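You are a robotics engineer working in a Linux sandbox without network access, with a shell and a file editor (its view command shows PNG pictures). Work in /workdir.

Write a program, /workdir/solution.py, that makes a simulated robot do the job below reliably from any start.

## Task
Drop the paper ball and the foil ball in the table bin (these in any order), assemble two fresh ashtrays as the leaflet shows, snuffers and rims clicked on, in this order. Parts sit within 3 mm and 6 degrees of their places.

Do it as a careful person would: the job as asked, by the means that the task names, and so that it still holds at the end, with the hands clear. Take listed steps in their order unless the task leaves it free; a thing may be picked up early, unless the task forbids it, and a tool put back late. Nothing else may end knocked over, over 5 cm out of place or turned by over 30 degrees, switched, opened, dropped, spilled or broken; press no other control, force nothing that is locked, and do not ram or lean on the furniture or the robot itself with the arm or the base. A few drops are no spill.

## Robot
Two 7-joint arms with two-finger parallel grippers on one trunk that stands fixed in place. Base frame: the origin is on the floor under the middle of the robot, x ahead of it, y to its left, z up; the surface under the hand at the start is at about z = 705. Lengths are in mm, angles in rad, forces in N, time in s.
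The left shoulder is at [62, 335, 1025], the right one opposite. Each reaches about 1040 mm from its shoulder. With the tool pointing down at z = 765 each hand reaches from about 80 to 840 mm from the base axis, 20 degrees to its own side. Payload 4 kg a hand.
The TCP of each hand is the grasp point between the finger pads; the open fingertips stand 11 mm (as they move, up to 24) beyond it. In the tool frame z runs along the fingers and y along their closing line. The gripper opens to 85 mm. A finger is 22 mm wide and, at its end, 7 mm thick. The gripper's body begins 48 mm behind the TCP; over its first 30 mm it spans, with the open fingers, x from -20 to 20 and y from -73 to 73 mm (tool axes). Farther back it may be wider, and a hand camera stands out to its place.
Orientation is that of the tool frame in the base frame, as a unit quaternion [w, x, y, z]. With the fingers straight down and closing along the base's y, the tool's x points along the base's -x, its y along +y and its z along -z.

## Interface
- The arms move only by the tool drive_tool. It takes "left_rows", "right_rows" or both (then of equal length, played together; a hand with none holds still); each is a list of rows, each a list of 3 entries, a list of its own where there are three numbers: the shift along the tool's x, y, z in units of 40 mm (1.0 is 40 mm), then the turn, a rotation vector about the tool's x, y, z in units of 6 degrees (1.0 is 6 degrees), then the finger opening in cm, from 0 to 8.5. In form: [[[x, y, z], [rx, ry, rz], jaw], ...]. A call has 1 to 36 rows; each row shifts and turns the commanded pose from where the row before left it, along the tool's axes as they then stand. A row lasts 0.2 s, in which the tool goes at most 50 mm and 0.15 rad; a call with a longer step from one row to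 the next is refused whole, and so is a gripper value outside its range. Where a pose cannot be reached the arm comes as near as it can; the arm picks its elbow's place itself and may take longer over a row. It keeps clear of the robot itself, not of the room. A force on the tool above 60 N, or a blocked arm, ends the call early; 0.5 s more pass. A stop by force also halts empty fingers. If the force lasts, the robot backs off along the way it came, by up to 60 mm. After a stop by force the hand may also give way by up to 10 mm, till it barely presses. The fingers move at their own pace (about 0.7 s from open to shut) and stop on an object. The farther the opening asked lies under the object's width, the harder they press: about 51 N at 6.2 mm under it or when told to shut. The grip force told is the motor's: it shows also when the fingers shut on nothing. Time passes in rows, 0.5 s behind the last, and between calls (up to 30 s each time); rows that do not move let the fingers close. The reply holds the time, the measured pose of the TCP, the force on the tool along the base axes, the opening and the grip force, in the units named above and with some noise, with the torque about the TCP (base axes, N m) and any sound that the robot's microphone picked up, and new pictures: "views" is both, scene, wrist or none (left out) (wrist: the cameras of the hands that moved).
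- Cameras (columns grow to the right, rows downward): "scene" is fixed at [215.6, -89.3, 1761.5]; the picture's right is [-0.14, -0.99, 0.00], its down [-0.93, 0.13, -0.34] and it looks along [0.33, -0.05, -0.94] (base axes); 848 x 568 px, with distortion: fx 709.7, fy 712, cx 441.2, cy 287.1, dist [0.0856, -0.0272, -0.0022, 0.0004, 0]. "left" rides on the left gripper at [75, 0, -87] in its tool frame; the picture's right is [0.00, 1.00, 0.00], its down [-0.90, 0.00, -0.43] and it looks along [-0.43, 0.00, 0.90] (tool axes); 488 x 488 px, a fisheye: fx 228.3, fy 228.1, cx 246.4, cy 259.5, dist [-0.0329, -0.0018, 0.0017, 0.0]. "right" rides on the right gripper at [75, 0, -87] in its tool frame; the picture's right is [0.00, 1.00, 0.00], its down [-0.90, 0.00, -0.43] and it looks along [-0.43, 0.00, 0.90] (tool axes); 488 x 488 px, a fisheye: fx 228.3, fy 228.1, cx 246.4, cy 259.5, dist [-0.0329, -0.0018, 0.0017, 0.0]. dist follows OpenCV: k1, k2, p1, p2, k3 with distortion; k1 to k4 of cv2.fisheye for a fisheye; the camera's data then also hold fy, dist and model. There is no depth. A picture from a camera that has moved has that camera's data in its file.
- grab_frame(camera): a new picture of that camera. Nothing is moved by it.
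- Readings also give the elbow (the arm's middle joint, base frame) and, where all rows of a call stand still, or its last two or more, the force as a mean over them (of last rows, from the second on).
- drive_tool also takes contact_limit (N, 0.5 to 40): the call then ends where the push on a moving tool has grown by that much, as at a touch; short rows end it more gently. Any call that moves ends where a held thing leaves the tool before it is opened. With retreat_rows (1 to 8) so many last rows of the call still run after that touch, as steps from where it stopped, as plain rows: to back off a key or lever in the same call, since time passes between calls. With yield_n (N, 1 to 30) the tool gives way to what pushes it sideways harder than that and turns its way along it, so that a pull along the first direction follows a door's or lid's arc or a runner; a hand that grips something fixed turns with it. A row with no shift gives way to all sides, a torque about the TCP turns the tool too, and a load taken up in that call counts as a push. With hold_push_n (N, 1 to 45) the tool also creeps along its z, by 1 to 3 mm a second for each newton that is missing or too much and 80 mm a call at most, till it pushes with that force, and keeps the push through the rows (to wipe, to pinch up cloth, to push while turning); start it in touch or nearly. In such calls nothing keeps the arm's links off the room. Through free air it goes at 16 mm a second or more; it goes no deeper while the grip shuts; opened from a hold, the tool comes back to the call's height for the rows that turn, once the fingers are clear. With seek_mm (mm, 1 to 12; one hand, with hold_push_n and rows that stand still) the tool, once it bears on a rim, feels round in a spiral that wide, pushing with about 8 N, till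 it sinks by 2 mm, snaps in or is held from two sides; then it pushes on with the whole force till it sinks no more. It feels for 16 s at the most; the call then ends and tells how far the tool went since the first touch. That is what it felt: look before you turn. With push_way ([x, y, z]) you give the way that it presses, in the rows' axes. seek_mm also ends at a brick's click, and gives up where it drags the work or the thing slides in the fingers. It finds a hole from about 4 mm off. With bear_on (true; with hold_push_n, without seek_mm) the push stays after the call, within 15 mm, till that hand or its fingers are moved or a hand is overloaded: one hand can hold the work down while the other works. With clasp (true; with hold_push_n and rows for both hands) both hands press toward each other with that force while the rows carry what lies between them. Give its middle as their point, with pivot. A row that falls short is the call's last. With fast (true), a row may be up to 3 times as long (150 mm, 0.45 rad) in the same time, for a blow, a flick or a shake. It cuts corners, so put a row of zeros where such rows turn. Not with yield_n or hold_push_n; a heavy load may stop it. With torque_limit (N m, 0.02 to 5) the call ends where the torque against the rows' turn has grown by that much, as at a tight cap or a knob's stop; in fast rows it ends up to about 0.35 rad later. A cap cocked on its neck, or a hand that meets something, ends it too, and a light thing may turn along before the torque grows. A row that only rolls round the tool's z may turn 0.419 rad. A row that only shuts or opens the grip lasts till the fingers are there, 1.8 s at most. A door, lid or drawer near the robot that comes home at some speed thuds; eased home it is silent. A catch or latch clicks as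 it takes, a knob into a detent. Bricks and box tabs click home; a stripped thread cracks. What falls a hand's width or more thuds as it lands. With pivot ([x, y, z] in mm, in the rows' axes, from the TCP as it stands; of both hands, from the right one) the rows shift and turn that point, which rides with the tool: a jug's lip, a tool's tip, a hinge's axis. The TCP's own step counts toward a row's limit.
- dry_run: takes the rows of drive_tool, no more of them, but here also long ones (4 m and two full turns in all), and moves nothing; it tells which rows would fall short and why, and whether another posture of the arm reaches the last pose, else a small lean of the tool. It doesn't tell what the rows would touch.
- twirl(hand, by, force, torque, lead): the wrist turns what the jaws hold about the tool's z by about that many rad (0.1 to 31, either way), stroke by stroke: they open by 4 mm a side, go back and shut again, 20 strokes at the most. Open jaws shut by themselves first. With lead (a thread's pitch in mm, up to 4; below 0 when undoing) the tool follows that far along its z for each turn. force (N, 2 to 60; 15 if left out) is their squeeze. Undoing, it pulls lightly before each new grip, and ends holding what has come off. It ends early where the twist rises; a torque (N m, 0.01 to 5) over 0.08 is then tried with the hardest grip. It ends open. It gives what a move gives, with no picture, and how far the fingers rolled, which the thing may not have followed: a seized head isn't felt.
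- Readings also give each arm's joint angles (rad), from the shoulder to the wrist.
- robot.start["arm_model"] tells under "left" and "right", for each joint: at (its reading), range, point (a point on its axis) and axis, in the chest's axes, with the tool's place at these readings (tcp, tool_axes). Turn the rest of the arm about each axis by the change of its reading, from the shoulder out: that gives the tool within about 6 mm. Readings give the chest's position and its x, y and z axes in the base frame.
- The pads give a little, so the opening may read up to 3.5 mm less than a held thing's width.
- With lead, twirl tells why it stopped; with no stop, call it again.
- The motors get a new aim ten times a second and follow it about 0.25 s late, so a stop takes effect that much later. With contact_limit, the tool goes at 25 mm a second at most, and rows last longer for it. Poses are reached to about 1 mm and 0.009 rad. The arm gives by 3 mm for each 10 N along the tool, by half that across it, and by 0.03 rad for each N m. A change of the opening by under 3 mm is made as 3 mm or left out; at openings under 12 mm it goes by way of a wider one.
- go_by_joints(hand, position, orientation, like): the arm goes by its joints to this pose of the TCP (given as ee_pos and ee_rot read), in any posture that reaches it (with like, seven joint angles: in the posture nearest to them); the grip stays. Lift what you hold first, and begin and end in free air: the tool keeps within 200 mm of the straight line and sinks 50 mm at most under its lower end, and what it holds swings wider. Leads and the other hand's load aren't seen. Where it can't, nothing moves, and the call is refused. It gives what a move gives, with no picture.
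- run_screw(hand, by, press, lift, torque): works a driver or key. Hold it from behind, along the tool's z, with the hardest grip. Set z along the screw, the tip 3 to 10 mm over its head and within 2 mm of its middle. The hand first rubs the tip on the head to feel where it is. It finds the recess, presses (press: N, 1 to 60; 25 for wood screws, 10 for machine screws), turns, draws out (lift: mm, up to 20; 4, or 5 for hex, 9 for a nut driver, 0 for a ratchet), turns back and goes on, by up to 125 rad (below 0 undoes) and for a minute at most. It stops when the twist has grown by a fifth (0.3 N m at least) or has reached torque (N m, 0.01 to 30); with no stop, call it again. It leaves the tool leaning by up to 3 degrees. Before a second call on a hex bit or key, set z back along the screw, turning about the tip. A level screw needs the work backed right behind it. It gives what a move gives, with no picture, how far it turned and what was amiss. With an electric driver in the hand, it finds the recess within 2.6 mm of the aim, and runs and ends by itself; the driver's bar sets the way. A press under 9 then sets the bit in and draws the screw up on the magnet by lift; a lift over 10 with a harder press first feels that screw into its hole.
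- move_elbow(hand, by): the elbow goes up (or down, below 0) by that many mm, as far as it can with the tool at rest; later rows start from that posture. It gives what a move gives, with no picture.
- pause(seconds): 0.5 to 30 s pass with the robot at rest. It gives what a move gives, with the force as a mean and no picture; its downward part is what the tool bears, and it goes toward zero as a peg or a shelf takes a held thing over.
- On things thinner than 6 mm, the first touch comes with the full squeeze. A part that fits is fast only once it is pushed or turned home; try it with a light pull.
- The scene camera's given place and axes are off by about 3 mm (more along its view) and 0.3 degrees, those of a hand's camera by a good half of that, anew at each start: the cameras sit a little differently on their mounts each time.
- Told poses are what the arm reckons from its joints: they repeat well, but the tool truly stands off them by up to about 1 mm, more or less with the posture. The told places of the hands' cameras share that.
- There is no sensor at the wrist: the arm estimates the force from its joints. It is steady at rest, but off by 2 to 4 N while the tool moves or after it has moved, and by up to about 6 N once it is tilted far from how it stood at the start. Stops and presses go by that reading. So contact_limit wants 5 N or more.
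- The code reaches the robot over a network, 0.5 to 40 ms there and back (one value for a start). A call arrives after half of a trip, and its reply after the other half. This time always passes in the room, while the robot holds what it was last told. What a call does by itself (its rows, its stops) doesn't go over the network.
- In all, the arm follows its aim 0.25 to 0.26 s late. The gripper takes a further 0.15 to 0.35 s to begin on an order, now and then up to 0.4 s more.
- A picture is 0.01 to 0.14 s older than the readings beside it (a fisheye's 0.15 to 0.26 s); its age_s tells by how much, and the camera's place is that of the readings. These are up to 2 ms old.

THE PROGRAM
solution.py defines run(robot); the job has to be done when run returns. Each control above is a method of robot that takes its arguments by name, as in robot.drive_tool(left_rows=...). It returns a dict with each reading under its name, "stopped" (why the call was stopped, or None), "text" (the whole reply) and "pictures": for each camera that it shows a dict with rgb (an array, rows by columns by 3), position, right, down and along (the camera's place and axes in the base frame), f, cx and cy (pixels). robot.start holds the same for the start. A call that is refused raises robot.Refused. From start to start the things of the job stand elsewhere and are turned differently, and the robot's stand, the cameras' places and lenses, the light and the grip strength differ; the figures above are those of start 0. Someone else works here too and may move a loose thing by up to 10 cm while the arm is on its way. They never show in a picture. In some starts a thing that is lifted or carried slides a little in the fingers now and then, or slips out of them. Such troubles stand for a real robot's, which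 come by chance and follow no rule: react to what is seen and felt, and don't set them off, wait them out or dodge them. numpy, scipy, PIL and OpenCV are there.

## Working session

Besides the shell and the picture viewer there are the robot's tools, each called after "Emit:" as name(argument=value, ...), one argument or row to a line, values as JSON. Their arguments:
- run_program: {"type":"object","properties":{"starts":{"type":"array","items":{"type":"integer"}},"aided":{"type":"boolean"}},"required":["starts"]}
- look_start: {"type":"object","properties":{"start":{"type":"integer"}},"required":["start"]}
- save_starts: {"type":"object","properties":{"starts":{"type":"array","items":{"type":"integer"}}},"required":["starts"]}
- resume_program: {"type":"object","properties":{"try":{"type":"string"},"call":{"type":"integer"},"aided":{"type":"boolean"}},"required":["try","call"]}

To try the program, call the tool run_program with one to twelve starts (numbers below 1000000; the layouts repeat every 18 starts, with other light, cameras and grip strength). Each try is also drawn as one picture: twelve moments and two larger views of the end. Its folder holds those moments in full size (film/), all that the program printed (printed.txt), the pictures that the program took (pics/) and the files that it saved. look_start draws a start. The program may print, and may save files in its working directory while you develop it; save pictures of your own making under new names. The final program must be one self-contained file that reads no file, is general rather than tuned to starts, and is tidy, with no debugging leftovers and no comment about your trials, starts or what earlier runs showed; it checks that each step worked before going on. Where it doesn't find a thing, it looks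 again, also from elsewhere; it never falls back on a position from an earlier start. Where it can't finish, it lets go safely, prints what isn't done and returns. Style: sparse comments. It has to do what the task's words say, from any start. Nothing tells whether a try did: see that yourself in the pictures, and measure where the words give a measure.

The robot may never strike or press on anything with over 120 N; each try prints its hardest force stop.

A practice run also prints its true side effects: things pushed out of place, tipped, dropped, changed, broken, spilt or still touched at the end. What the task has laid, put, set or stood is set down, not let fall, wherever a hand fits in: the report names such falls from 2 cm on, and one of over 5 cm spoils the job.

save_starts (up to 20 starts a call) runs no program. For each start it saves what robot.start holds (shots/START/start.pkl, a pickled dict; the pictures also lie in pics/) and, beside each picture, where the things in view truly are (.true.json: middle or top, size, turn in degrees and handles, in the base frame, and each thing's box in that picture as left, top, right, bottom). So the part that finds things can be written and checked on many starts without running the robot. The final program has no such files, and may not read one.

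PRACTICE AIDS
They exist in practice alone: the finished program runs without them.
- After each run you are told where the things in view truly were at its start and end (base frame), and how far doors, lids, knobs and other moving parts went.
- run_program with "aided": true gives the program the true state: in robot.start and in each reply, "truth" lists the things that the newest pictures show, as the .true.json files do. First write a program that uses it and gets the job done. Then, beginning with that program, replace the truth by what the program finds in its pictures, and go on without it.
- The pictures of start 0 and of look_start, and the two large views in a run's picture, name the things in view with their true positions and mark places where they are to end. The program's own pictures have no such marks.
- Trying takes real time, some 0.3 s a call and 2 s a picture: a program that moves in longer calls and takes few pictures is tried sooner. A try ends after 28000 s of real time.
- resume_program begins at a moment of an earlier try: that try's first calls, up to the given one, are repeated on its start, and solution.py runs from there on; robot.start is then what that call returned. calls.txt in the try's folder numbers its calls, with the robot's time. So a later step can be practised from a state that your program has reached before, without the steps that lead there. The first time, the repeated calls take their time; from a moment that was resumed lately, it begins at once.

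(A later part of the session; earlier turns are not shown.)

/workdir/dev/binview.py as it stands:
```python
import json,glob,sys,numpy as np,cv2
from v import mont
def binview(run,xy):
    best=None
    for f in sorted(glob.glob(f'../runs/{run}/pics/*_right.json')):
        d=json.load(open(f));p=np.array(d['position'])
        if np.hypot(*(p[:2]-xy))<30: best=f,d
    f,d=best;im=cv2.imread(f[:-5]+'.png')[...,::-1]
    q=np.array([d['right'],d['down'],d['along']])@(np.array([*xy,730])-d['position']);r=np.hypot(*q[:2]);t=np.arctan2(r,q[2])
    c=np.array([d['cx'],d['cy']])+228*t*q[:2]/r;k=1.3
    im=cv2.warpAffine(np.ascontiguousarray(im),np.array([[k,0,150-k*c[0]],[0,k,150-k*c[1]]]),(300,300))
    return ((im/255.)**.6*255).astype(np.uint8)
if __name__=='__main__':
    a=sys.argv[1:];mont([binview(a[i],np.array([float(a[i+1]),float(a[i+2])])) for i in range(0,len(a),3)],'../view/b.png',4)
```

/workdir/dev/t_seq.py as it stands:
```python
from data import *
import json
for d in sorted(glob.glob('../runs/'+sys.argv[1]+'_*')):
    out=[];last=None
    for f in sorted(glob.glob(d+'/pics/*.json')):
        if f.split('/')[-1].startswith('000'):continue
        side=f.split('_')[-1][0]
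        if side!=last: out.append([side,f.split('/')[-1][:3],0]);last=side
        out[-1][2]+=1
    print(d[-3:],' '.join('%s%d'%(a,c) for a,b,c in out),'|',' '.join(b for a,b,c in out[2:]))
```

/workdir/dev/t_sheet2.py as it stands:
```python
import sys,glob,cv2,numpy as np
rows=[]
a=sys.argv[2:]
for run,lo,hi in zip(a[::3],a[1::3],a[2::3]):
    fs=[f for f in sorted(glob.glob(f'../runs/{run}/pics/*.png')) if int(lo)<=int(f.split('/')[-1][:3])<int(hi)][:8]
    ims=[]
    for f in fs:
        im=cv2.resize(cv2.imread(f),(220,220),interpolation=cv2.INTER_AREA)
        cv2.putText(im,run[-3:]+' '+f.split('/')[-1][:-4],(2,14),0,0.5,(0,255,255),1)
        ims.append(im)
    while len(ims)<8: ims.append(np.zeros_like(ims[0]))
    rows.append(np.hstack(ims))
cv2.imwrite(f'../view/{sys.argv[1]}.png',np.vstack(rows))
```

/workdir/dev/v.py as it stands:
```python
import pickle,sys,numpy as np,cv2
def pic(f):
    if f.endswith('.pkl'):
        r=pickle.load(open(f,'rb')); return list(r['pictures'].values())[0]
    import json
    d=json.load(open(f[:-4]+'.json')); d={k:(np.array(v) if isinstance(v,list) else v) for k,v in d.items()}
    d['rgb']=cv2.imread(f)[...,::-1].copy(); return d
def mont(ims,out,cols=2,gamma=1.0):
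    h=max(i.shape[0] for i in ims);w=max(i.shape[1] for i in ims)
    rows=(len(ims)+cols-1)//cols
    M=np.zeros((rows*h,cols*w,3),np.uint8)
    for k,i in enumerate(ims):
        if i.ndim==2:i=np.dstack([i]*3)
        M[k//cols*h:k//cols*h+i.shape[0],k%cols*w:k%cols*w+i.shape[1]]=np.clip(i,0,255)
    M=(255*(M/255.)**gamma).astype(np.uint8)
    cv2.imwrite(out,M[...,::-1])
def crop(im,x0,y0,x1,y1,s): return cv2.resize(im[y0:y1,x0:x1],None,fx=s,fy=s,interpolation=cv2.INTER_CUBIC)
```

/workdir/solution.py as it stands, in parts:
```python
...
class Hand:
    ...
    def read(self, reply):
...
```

View /workdir/view/b.png

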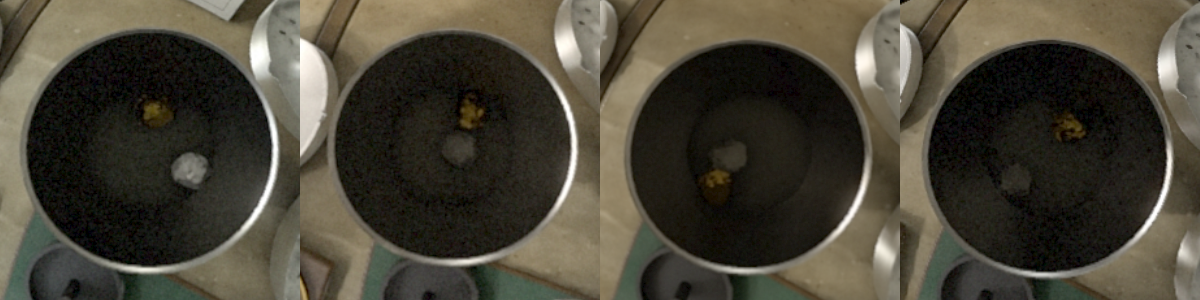

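View /workdir/view/s3.png

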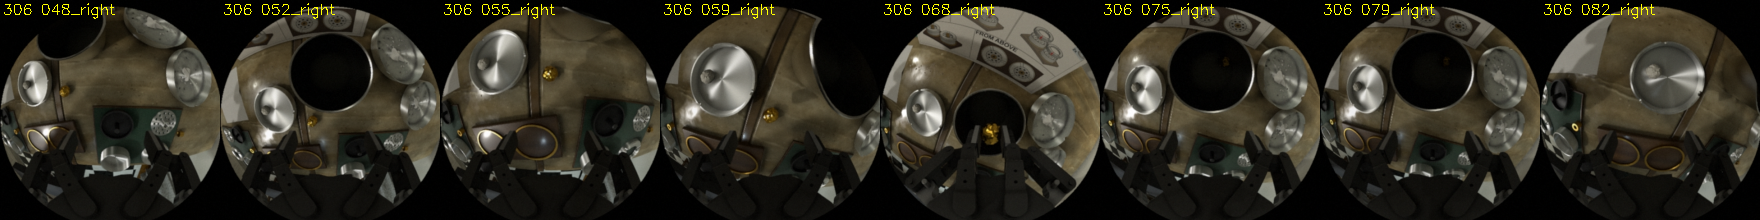

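Emit:
run_program(
  starts=[318,319,320,321,322,323],
)

```text
start 318: the program ran to its end; ended at 570 s after 404 calls; force stops 0; side effects: none; picture: runs/038_start318/film.png
truly, at the start (base frame, mm): paper ball middle [577.0, 14.0, 720.0], turned -77.0 degrees; table bin middle [631.0, -167.0, 755.0], turned -86.0 degrees; foil ball middle [565.0, -34.0, 720.0], turned 19.0 degrees; ashtray stand middle [428.0, -5.0, 716.0], turned -90.0 degrees; steel dish middle [390.0, 202.0, 730.0], turned -90.0 degrees; black liner middle [532.0, 221.0, 731.0], turned -31.0 degrees; steel grate middle [546.0, 355.0, 720.0], turned 61.0 degrees; steel dish middle [379.0, -224.0, 730.0], turned -87.0 degrees; black liner middle [491.0, -201.0, 731.0], turned -165.0 degrees; steel grate middle [498.0, -393.0, 720.0], turned 2.0 degrees; brass snuffer middle [452.0, 268.0, 722.0], turned 180.0 degrees; notched rim middle [402.0, 370.0, 720.0], turned 27.0 degrees; brass snuffer middle [533.0, -273.0, 722.0], turned 12.0 degrees; notched rim middle [371.0, -400.0, 719.0], turned 4.0 degrees; green parts board middle [448.0, 268.0, 709.0], turned -90.0 degrees; shallow used ashtray middle [583.0, -11.0, 717.0], turned -77.0 degrees
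truly, at the end (base frame, mm): paper ball middle [644.0, -170.0, 723.0], turned -124.0 degrees; table bin middle [631.0, -167.0, 755.0], turned -86.0 degrees; foil ball middle [626.0, -135.0, 721.0], turned -165.0 degrees; ashtray stand middle [428.0, -5.0, 716.0], turned -90.0 degrees; steel dish middle [429.0, 51.0, 738.0], turned 160.0 degrees; black liner middle [430.0, 50.0, 743.0], turned -121.0 degrees; steel grate middle [430.0, 50.0, 748.0], turned -90.0 degrees; steel dish middle [429.0, -60.0, 738.0], turned -66.0 degrees; black liner middle [430.0, -60.0, 743.0], turned -85.0 degrees; steel grate middle [430.0, -60.0, 748.0], turned 89.0 degrees; brass snuffer middle [430.0, 50.0, 764.0], turned 53.0 degrees; notched rim middle [429.0, 51.0, 757.0], turned -87.0 degrees; brass snuffer middle [430.0, -60.0, 764.0], turned 103.0 degrees; notched rim middle [429.0, -60.0, 757.0], turned 151.0 degrees; green parts board middle [441.0, -287.0, 709.0], turned -87.0 degrees; green parts board middle [448.0, 268.0, 709.0], turned -90.0 degrees

start 319: the program ran to its end; ended at 677 s after 472 calls; force stops 0; side effects: none; picture: runs/038_start319/film.png
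truly, at the start (base frame, mm): paper ball middle [767.0, -60.0, 720.0], turned -91.0 degrees; table bin middle [720.0, -286.0, 755.0], turned -91.0 degrees; foil ball middle [783.0, -187.0, 716.0], turned 36.0 degrees; ashtray stand middle [573.0, -100.0, 716.0], turned -90.0 degrees; steel dish middle [522.0, 88.0, 730.0], turned -95.0 degrees; black liner middle [646.0, 94.0, 731.0], turned -60.0 degrees; steel grate middle [613.0, 256.0, 720.0], turned -77.0 degrees; steel dish middle [484.0, -291.0, 730.0], turned -91.0 degrees; black liner middle [602.0, -293.0, 731.0], turned -91.0 degrees; steel grate middle [599.0, -425.0, 720.0], turned -91.0 degrees; brass snuffer middle [552.0, 168.0, 722.0], turned 180.0 degrees; notched rim middle [467.0, 221.0, 720.0], turned -113.0 degrees; brass snuffer middle [544.0, -358.0, 722.0], turned 179.0 degrees; notched rim middle [477.0, -452.0, 720.0], turned -118.0 degrees; green parts board middle [540.0, -358.0, 709.0], turned -91.0 degrees; green parts board middle [548.0, 168.0, 709.0], turned -90.0 degrees
truly, at the end (base frame, mm): paper ball middle [770.0, -361.0, 721.0], turned 110.0 degrees; table bin middle [744.0, -349.0, 755.0], turned -94.0 degrees; foil ball middle [749.0, -317.0, 721.0], turned -139.0 degrees; ashtray stand middle [574.0, -100.0, 716.0], turned -90.0 degrees; steel dish middle [573.0, -45.0, 738.0], turned 135.0 degrees; black liner middle [574.0, -45.0, 743.0], turned -140.0 degrees; steel grate middle [574.0, -46.0, 748.0], turned -90.0 degrees; steel dish middle [574.0, -156.0, 738.0], turned 27.0 degrees; black liner middle [575.0, -156.0, 743.0], turned -11.0 degrees; steel grate middle [575.0, -155.0, 748.0], turned 90.0 degrees; brass snuffer middle [574.0, -45.0, 764.0],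 turned 134.0 degrees; notched rim middle [573.0, -45.0, 757.0], turned 152.0 degrees; brass snuffer middle [575.0, -156.0, 764.0], turned -90.0 degrees; notched rim middle [574.0, -156.0, 757.0], turned -90.0 degrees; green parts board middle [548.0, 168.0, 709.0], turned -90.0 degrees; green parts board middle [540.0, -358.0, 709.0], turned -91.0 degrees

start 320: the program ran to its end; ended at 541 s after 382 calls; force stops 0; side effects: none; picture: runs/038_start320/film.png
truly, at the start (base frame, mm): paper ball middle [752.0, -122.0, 720.0], turned -58.0 degrees; table bin middle [730.0, -309.0, 755.0], turned -89.0 degrees; foil ball middle [691.0, -120.0, 716.0], turned -163.0 degrees; ashtray stand middle [523.0, -109.0, 716.0], turned -90.0 degrees; steel dish middle [490.0, 102.0, 730.0], turned -90.0 degrees; black liner middle [662.0, 99.0, 730.0], turned 146.0 degrees; steel grate middle [640.0, 287.0, 720.0], turned -178.0 degrees; steel dish middle [486.0, -305.0, 730.0], turned -89.0 degrees; black liner middle [604.0, -304.0, 731.0], turned -89.0 degrees; steel grate middle [605.0, -436.0, 720.0], turned -89.0 degrees; brass snuffer middle [465.0, 175.0, 722.0], turned -46.0 degrees; notched rim middle [486.0, 300.0, 719.0], turned 15.0 degrees; brass snuffer middle [549.0, -371.0, 722.0], turned -179.0 degrees; notched rim middle [478.0, -468.0, 720.0], turned -26.0 degrees; green parts board middle [545.0, -371.0, 709.0], turned -89.0 degrees; green parts board middle [548.0, 168.0, 709.0], turned -90.0 degrees
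truly, at the end (base frame, mm): paper ball middle [793.0, -257.0, 721.0], turned -57.0 degrees; table bin middle [763.0, -269.0, 755.0], turned -88.0 degrees; foil ball middle [737.0, -274.0, 721.0], turned 113.0 degrees; ashtray stand middle [524.0, -109.0, 716.0], turned -90.0 degrees; steel dish middle [524.0, -54.0, 738.0], turned 180.0 degrees; black liner middle [525.0, -54.0, 743.0], turned 66.0 degrees; steel grate middle [525.0, -54.0, 748.0], turned 89.0 degrees; steel dish middle [524.0, -164.0, 738.0], turned 30.0 degrees; black liner middle [525.0, -164.0, 743.0], turned 4.0 degrees; steel grate middle [525.0, -164.0, 748.0], turned 91.0 degrees; brass snuffer middle [525.0, -54.0, 764.0], turned -155.0 degrees; notched rim middle [524.0, -54.0, 757.0], turned -89.0 degrees; brass snuffer middle [525.0, -164.0, 764.0], turned -90.0 degrees; notched rim middle [524.0, -164.0, 757.0], turned 31.0 degrees; green parts board middle [548.0, 168.0, 709.0], turned -90.0 degrees; green parts board middle [545.0, -371.0, 709.0], turned -89.0 degrees

start 321: the program ran to its end; ended at 602 s after 414 calls; force stops 0; side effects: none; picture: runs/038_start321/film.png
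truly, at the start (base frame, mm): paper ball middle [559.0, 10.0, 720.0], turned -101.0 degrees; table bin middle [574.0, -200.0, 755.0], turned -93.0 degrees; foil ball middle [647.0, 19.0, 716.0], turned 167.0 degrees; ashtray stand middle [400.0, 4.0, 716.0], turned -90.0 degrees; steel dish middle [340.0, 202.0, 730.0], turned -90.0 degrees; black liner middle [458.0, 202.0, 731.0], turned -90.0 degrees; steel grate middle [505.0, 314.0, 720.0], turned 160.0 degrees; steel dish middle [336.0, -190.0, 730.0], turned -91.0 degrees; black liner middle [454.0, -191.0, 731.0], turned -91.0 degrees; steel grate middle [452.0, -323.0, 720.0], turned -91.0 degrees; brass snuffer middle [437.0, 410.0, 714.0], turned -5.0 degrees; notched rim middle [328.0, 331.0, 720.0], turned -68.0 degrees; brass snuffer middle [368.0, -273.0, 722.0], turned -140.0 degrees; notched rim middle [316.0, -386.0, 718.0], turned -3.0 degrees; green parts board middle [398.0, 268.0, 709.0], turned -90.0 degrees; green parts board middle [393.0, -256.0, 709.0], turned -91.0 degrees
truly, at the end (base frame, mm): table bin middle [574.0, -200.0, 755.0], turned -93.0 degrees; foil ball middle [593.0, -230.0, 721.0], turned -88.0 degrees; ashtray stand middle [399.0, 4.0, 716.0], turned -90.0 degrees; steel dish middle [400.0, 60.0, 738.0], turned 169.0 degrees; black liner middle [401.0, 60.0, 743.0], turned -170.0 degrees; steel grate middle [401.0, 60.0, 748.0], turned 91.0 degrees; steel dish middle [400.0, -51.0, 738.0], turned -61.0 degrees; black liner middle [400.0, -51.0, 743.0], turned -11.0 degrees; steel grate middle [400.0, -51.0, 748.0], turned -91.0 degrees; brass snuffer middle [401.0, 60.0, 764.0], turned 162.0 degrees; notched rim middle [400.0, 60.0, 757.0], turned 150.0 degrees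; brass snuffer middle [400.0, -51.0, 764.0], turned -41.0 degrees; notched rim middle [400.0, -51.0, 757.0], turned 151.0 degrees; green parts board middle [398.0, 268.0, 709.0], turned -90.0 degrees; green parts board middle [393.0, -256.0, 709.0], turned -91.0 degrees; ashtray middle [598.0, -397.0, 724.0], turned -166.0 degrees

start 322: the program ran to its end; ended at 570 s after 398 calls; force stops 0; side effects: none; picture: runs/038_start322/film.png
truly, at the start (base frame, mm): paper ball middle [629.0, 67.0, 720.0], turned -58.0 degrees; table bin middle [621.0, -132.0, 755.0], turned -88.0 degrees; foil ball middle [657.0, 23.0, 720.0], turned -58.0 degrees; ashtray stand middle [454.0, 46.0, 716.0], turned -96.0 degrees; steel dish middle [390.0, 252.0, 730.0], turned -90.0 degrees; black liner middle [508.0, 252.0, 731.0], turned -90.0 degrees; steel grate middle [554.0, 370.0, 720.0], turned 22.0 degrees; steel dish middle [367.0, -142.0, 730.0], turned 86.0 degrees; black liner middle [496.0, -153.0, 731.0], turned -91.0 degrees; steel grate middle [495.0, -285.0, 720.0], turned -91.0 degrees; brass snuffer middle [468.0, 349.0, 722.0], turned 49.0 degrees; notched rim middle [385.0, 435.0, 720.0], turned -178.0 degrees; brass snuffer middle [440.0, -219.0, 722.0], turned 179.0 degrees; notched rim middle [355.0, -313.0, 720.0], turned 33.0 degrees; green parts board middle [436.0, -219.0, 709.0], turned -91.0 degrees; green parts board middle [448.0, 318.0, 709.0], turned -90.0 degrees
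truly, at the end (base frame, mm): paper ball middle [607.0, -192.0, 722.0], turned 72.0 degrees; table bin middle [612.0, -198.0, 755.0], turned -87.0 degrees; foil ball middle [640.0, -179.0, 720.0], turned -78.0 degrees; ashtray stand middle [453.0, 47.0, 716.0], turned -97.0 degrees; steel dish middle [460.0, 102.0, 738.0], turned 150.0 degrees; black liner middle [461.0, 101.0, 743.0], turned 179.0 degrees; steel grate middle [461.0, 102.0, 748.0], turned -97.0 degrees; steel dish middle [447.0, -8.0, 738.0], turned 95.0 degrees; black liner middle [446.0, -8.0, 743.0], turned -12.0 degrees; steel grate middle [446.0, -8.0, 748.0], turned -96.0 degrees; brass snuffer middle [461.0, 101.0, 764.0], turned -49.0 degrees; notched rim middle [460.0, 102.0, 757.0], turned 23.0 degrees; brass snuffer middle [446.0, -8.0, 764.0], turned -102.0 degrees; notched rim middle [447.0, -8.0, 757.0], turned -95.0 degrees; green parts board middle [448.0, 318.0, 709.0], turned -90.0 degrees; green parts board middle [436.0, -219.0, 709.0], turned -91.0 degrees

start 323: the program ran to its end; ended at 530 s after 367 calls; force stops 0; side effects: none; picture: runs/038_start323/film.png
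truly, at the start (base frame, mm): paper ball middle [751.0, -42.0, 720.0], turned -61.0 degrees; table bin middle [729.0, -235.0, 755.0], turned -92.0 degrees; foil ball middle [777.0, -87.0, 720.0], turned -61.0 degrees; ashtray stand middle [557.0, -52.0, 716.0], turned -88.0 degrees; steel dish middle [474.0, 140.0, 730.0], turned 86.0 degrees; black liner middle [605.0, 137.0, 731.0], turned 154.0 degrees; steel grate middle [642.0, 289.0, 720.0], turned -88.0 degrees; steel dish middle [490.0, -252.0, 730.0], turned -90.0 degrees; black liner middle [608.0, -252.0, 731.0], turned -90.0 degrees; steel grate middle [608.0, -384.0, 720.0], turned -90.0 degrees; brass snuffer middle [583.0, 214.0, 722.0], turned -176.0 degrees; notched rim middle [454.0, 351.0, 718.0], turned 149.0 degrees; brass snuffer middle [506.0, -340.0, 722.0], turned 53.0 degrees; notched rim middle [493.0, -439.0, 720.0], turned -1.0 degrees; green parts board middle [548.0, -318.0, 709.0], turned -90.0 degrees; green parts board middle [536.0, 222.0, 709.0], turned -89.0 degrees
truly, at the end (base frame, mm): paper ball middle [738.0, -231.0, 721.0], turned -44.0 degrees; table bin middle [729.0, -235.0, 755.0], turned -92.0 degrees; foil ball middle [732.0, -258.0, 720.0], turned 71.0 degrees; ashtray stand middle [557.0, -52.0, 716.0], turned -88.0 degrees; steel dish middle [555.0, 4.0, 738.0], turned -14.0 degrees; black liner middle [556.0, 3.0, 743.0], turned 74.0 degrees; steel grate middle [556.0, 3.0, 748.0], turned 92.0 degrees; steel dish middle [560.0, -107.0, 738.0], turned -32.0 degrees; black liner middle [561.0, -107.0, 743.0], turned 0.0 degrees; steel grate middle [561.0, -107.0, 748.0], turned -88.0 degrees; brass snuffer middle [556.0, 3.0, 764.0], turned 93.0 degrees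; notched rim middle [555.0, 4.0, 757.0], turned 34.0 degrees; brass snuffer middle [561.0, -107.0, 764.0], turned 143.0 degrees; notched rim middle [560.0, -107.0, 757.0], turned 33.0 degrees; green parts board middle [536.0, 222.0, 709.0], turned -89.0 degrees; green parts board middle [548.0, -318.0, 709.0], turned -90.0 degrees
```

```bash
cd /workdir/dev && cat ../runs/038_*/printed.txt | wc -c; python3 t_seq.py 038; python3 - <<'EOF'
import numpy as np,glob,cv2
ims=[]
for d in sorted(glob.glob('../runs/03[78]_*')):
    F=[f for f in sorted(glob.glob(d+'/pics/*.png')) if not f.split('/')[-1].startswith('000')]
    fs=[f.split('/')[-1][:3] for f in F]
    L=[l.split() for l in open(d+'/calls.txt')]
    g=[i for i,l in enumerate(L) if l[3]=='grab_frame']
    for k in range(len(g)-1):
        t=[round(float(L[i][1])-float(L[i-1][1]),1) for i in range(g[k]+1,g[k+1])]
        if len(t)>=4 and (0.95<t[-4]<1.25 or t[-4]<0.55) and t[-3]<2:
            if '038' in d: print(d[-3:],fs[k],*t)
            if len(t)>=8 and any(t[j]<1 and t[j-1]>1.0 and t[j-2]>1.0 for j in(-5,-6)):
                im=cv2.resize(cv2.imread(F[k+1]),(200,200),interpolation=cv2.INTER_AREA)
                cv2.putText(im,d[-3:]+' '+fs[k+1],(2,14),0,0.5,(0,255,255),1);ims.append(im)
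while len(ims)%7: ims.append(np.zeros_like(ims[0]))
cv2.imwrite('../view/s3.png',np.vstack([np.hstack(ims[i:i+7]) for i in range(0,len(ims),7)]))
EOF
```

```text
0
318 r6 l4 r14 l4 r4 l4 r7 l4 r5 l7 r4 l4 | 047 130 160 188 216 265 293 336 387 421
319 r6 l4 r20 l4 r5 l4 r4 l4 r5 l13 r5 l4 | 047 162 189 224 250 277 303 347 435 489
320 r6 l4 r15 l4 r4 l4 r4 l4 r4 l7 r4 l4 | 047 134 163 191 220 248 276 310 359 395
321 r6 l4 r17 l4 r4 l4 r4 l4 r4 l10 r5 l4 | 047 144 172 199 227 253 279 313 387 432
322 r6 l4 r20 l4 r4 l4 r4 l4 r4 l4 r6 l4 | 047 166 195 221 248 275 303 336 368 414
323 r6 l4 r17 l4 r4 l4 r4 l4 r4 l4 r4 l4 | 048 150 177 201 227 253 280 315 348 379
318 219 1.8 1.8 1.7 0.8 0.3 1.4 2.8 0.8
318 305 1.7 0.7 0.8 0.7 1.8 1.1 1.4 1.8 0.7
318 339 1.8 1.9 1.8 0.7 3.1 1.2 1.3 3.8 0.7
319 085 1.8 3.3 1.5 1.5 1.6 1.0 2.0 1.1 0.7 3.4 0.7
319 200 1.8 0.8 0.7 0.7 2.0 1.1 1.4 1.5 0.8
319 350 1.8 0.7 1.9 1.8 0.7 2.0 1.1 1.4 2.6 0.7
319 447 1.9 0.7 0.8 3.4 1.1 1.3 1.8 0.7
320 086 1.6 3.3 1.8 1.7 1.1 1.1 2.4 0.8
320 313 2.0 1.9 1.7 0.8 2.9 1.1 1.3 3.4 0.7
322 087 1.8 3.3 1.5 1.6 1.5 1.3 0.9 2.2 1.1 0.9 3.2 0.7
322 371 3.6 0.7 1.7 2.0 1.2 1.3 3.8 0.7
323 108 2.0 0.8 1.7 1.1 1.3 2.6 0.8
```

View /workdir/view/s3.png

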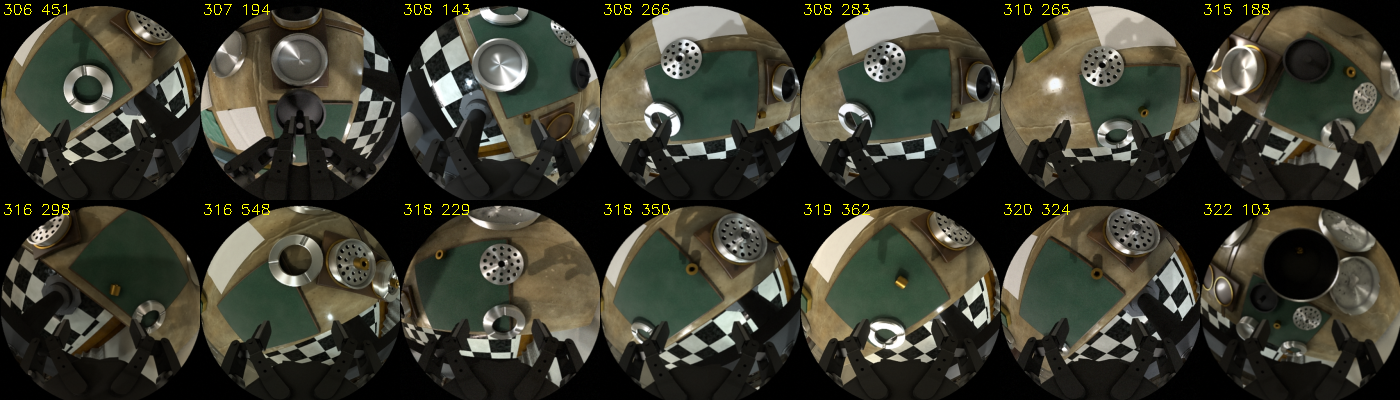

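```bash
cd /workdir/dev && python3 binview.py 038_start321 574 -200; python3 t_sheet2.py s3 038_start322 84 140 038_start319 82 135; cmp /workdir/solution.py /workdir/solution_v6.py.bak && echo same; ls /workdir /workdir/view | head -80
```

```text
same
/workdir:
dev
pics
runs
shots
solution.py
solution_v1_12of12.py.bak
solution_v2.py.bak
solution_v3.py.bak
solution_v4.py.bak
solution_v5.py.bak
solution_v6.py.bak
start0
view

/workdir/view:
a.png
b.png
leaf.png
m0.png
m1.png
m2.png
s1.png
s2.png
s3.png
```

View /workdir/view/b.png

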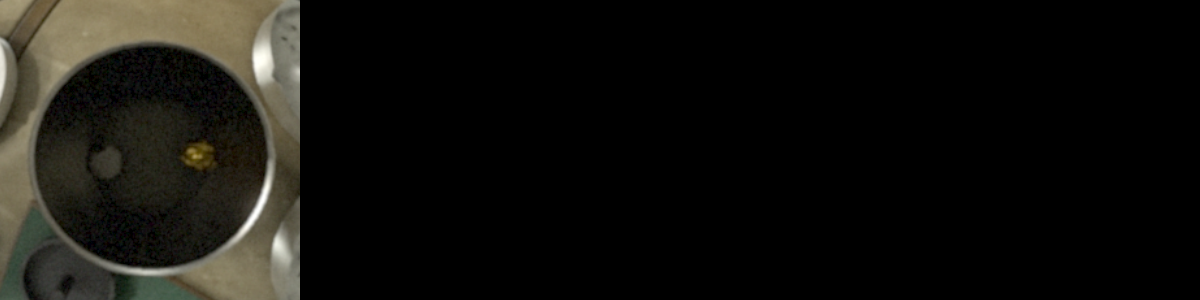

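View /workdir/view/s3.png

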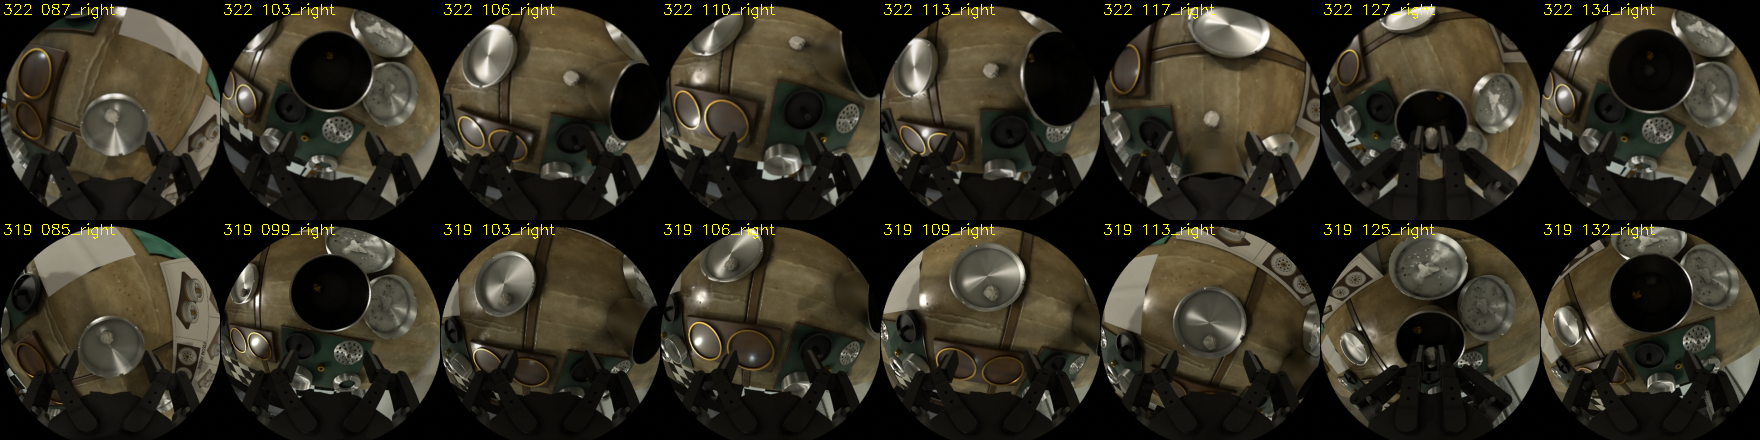

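```bash
cd /workdir && cmp solution.py solution_v6.py.bak && echo same && python3 -c "import ast;ast.parse(open('solution.py').read());print('parses')"; grep -nE "open\(|imwrite|imread|pickle|truth|\.save\(|np\.load" solution.py; grep -nE "^(import|from) " solution.py; grep -n "print(" solution.py; grep -n "#" solution.py | head -40; wc -c runs/03[78]_start3*/printed.txt | tail -20
```

```text
same
parses
2:from collections import namedtuple
3:from contextlib import suppress
4:from copy import copy
5:from itertools import product
7:import cv2
8:import numpy as np
9:from scipy.optimize import least_squares
10:from scipy.spatial.transform import Rotation
1558:        print('Stopped, as %s. Not done: %s.' % (trouble, ', '.join(step[0] for step in steps)))
18:# Round things. outer, bore: (radius, height) corners of the outline;
19:# solid: (inner radius, outer radius, top) of the tubes that a hand must miss.
186:# ---------------------------------------------------------------- pictures
504:             (72, 12, 0.55), (55, 8, 0.3), (80, 0, 0.3))  # outward, upward, tilt
577:    red, green, _ = np.log(colours[3:8] + 0.01).mean((0, 1))  # a bore in brass looks redder than its face
634:# ---------------------------------------------------------------- hands
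636:# The hand frame is the tool frame flipped: x toward the camera, y the closing line, z toward the wrist.
800:# ---------------------------------------------------------------- the table
802:# offset: of the fingers from the axis; tips: their height over the foot; opening, squeeze, width: of the
803:# jaws before, asked and holding; entry, inside, rest: the foot's height as it meets the work, once it is
804:# surely led by it, and as it sits; period: of its pattern.
817:LEAN = np.radians(35)  # as far as a low hand can lean toward its camera
1012:                for aside in (0, 65) if guess.kind in BALLS else (0,):  # a ball may not stand out from straight above
1088:# ---------------------------------------------------------------- the job
1238:    # The balls
1290:    # The parts
1432:        table.stand = stand  # a part that lies askew is no landmark
1440:        self.grasp(hand, thing, 4)  # there is little room beside the snuffer
1441:        hand.failed += hand.chosen  # a further turn takes another grip
1462:            hand.drive(hand.rows([shifted(hand.pose, -16 * UP)], 0.8))  # the arm gives 3 mm for each 10 N
1473:            self.fetch_part(hand, 'rim')  # it is in the way, and will be put aside
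1514:    # A snuffer on its side or on its head
0 runs/037_start306/printed.txt
0 runs/037_start307/printed.txt
0 runs/037_start308/printed.txt
0 runs/037_start309/printed.txt
0 runs/037_start310/printed.txt
0 runs/037_start311/printed.txt
0 runs/037_start312/printed.txt
0 runs/037_start313/printed.txt
0 runs/037_start314/printed.txt
0 runs/037_start315/printed.txt
0 runs/037_start316/printed.txt
0 runs/037_start317/printed.txt
0 runs/038_start318/printed.txt
0 runs/038_start319/printed.txt
0 runs/038_start320/printed.txt
0 runs/038_start321/printed.txt
0 runs/038_start322/printed.txt
0 runs/038_start323/printed.txt
0 total
```

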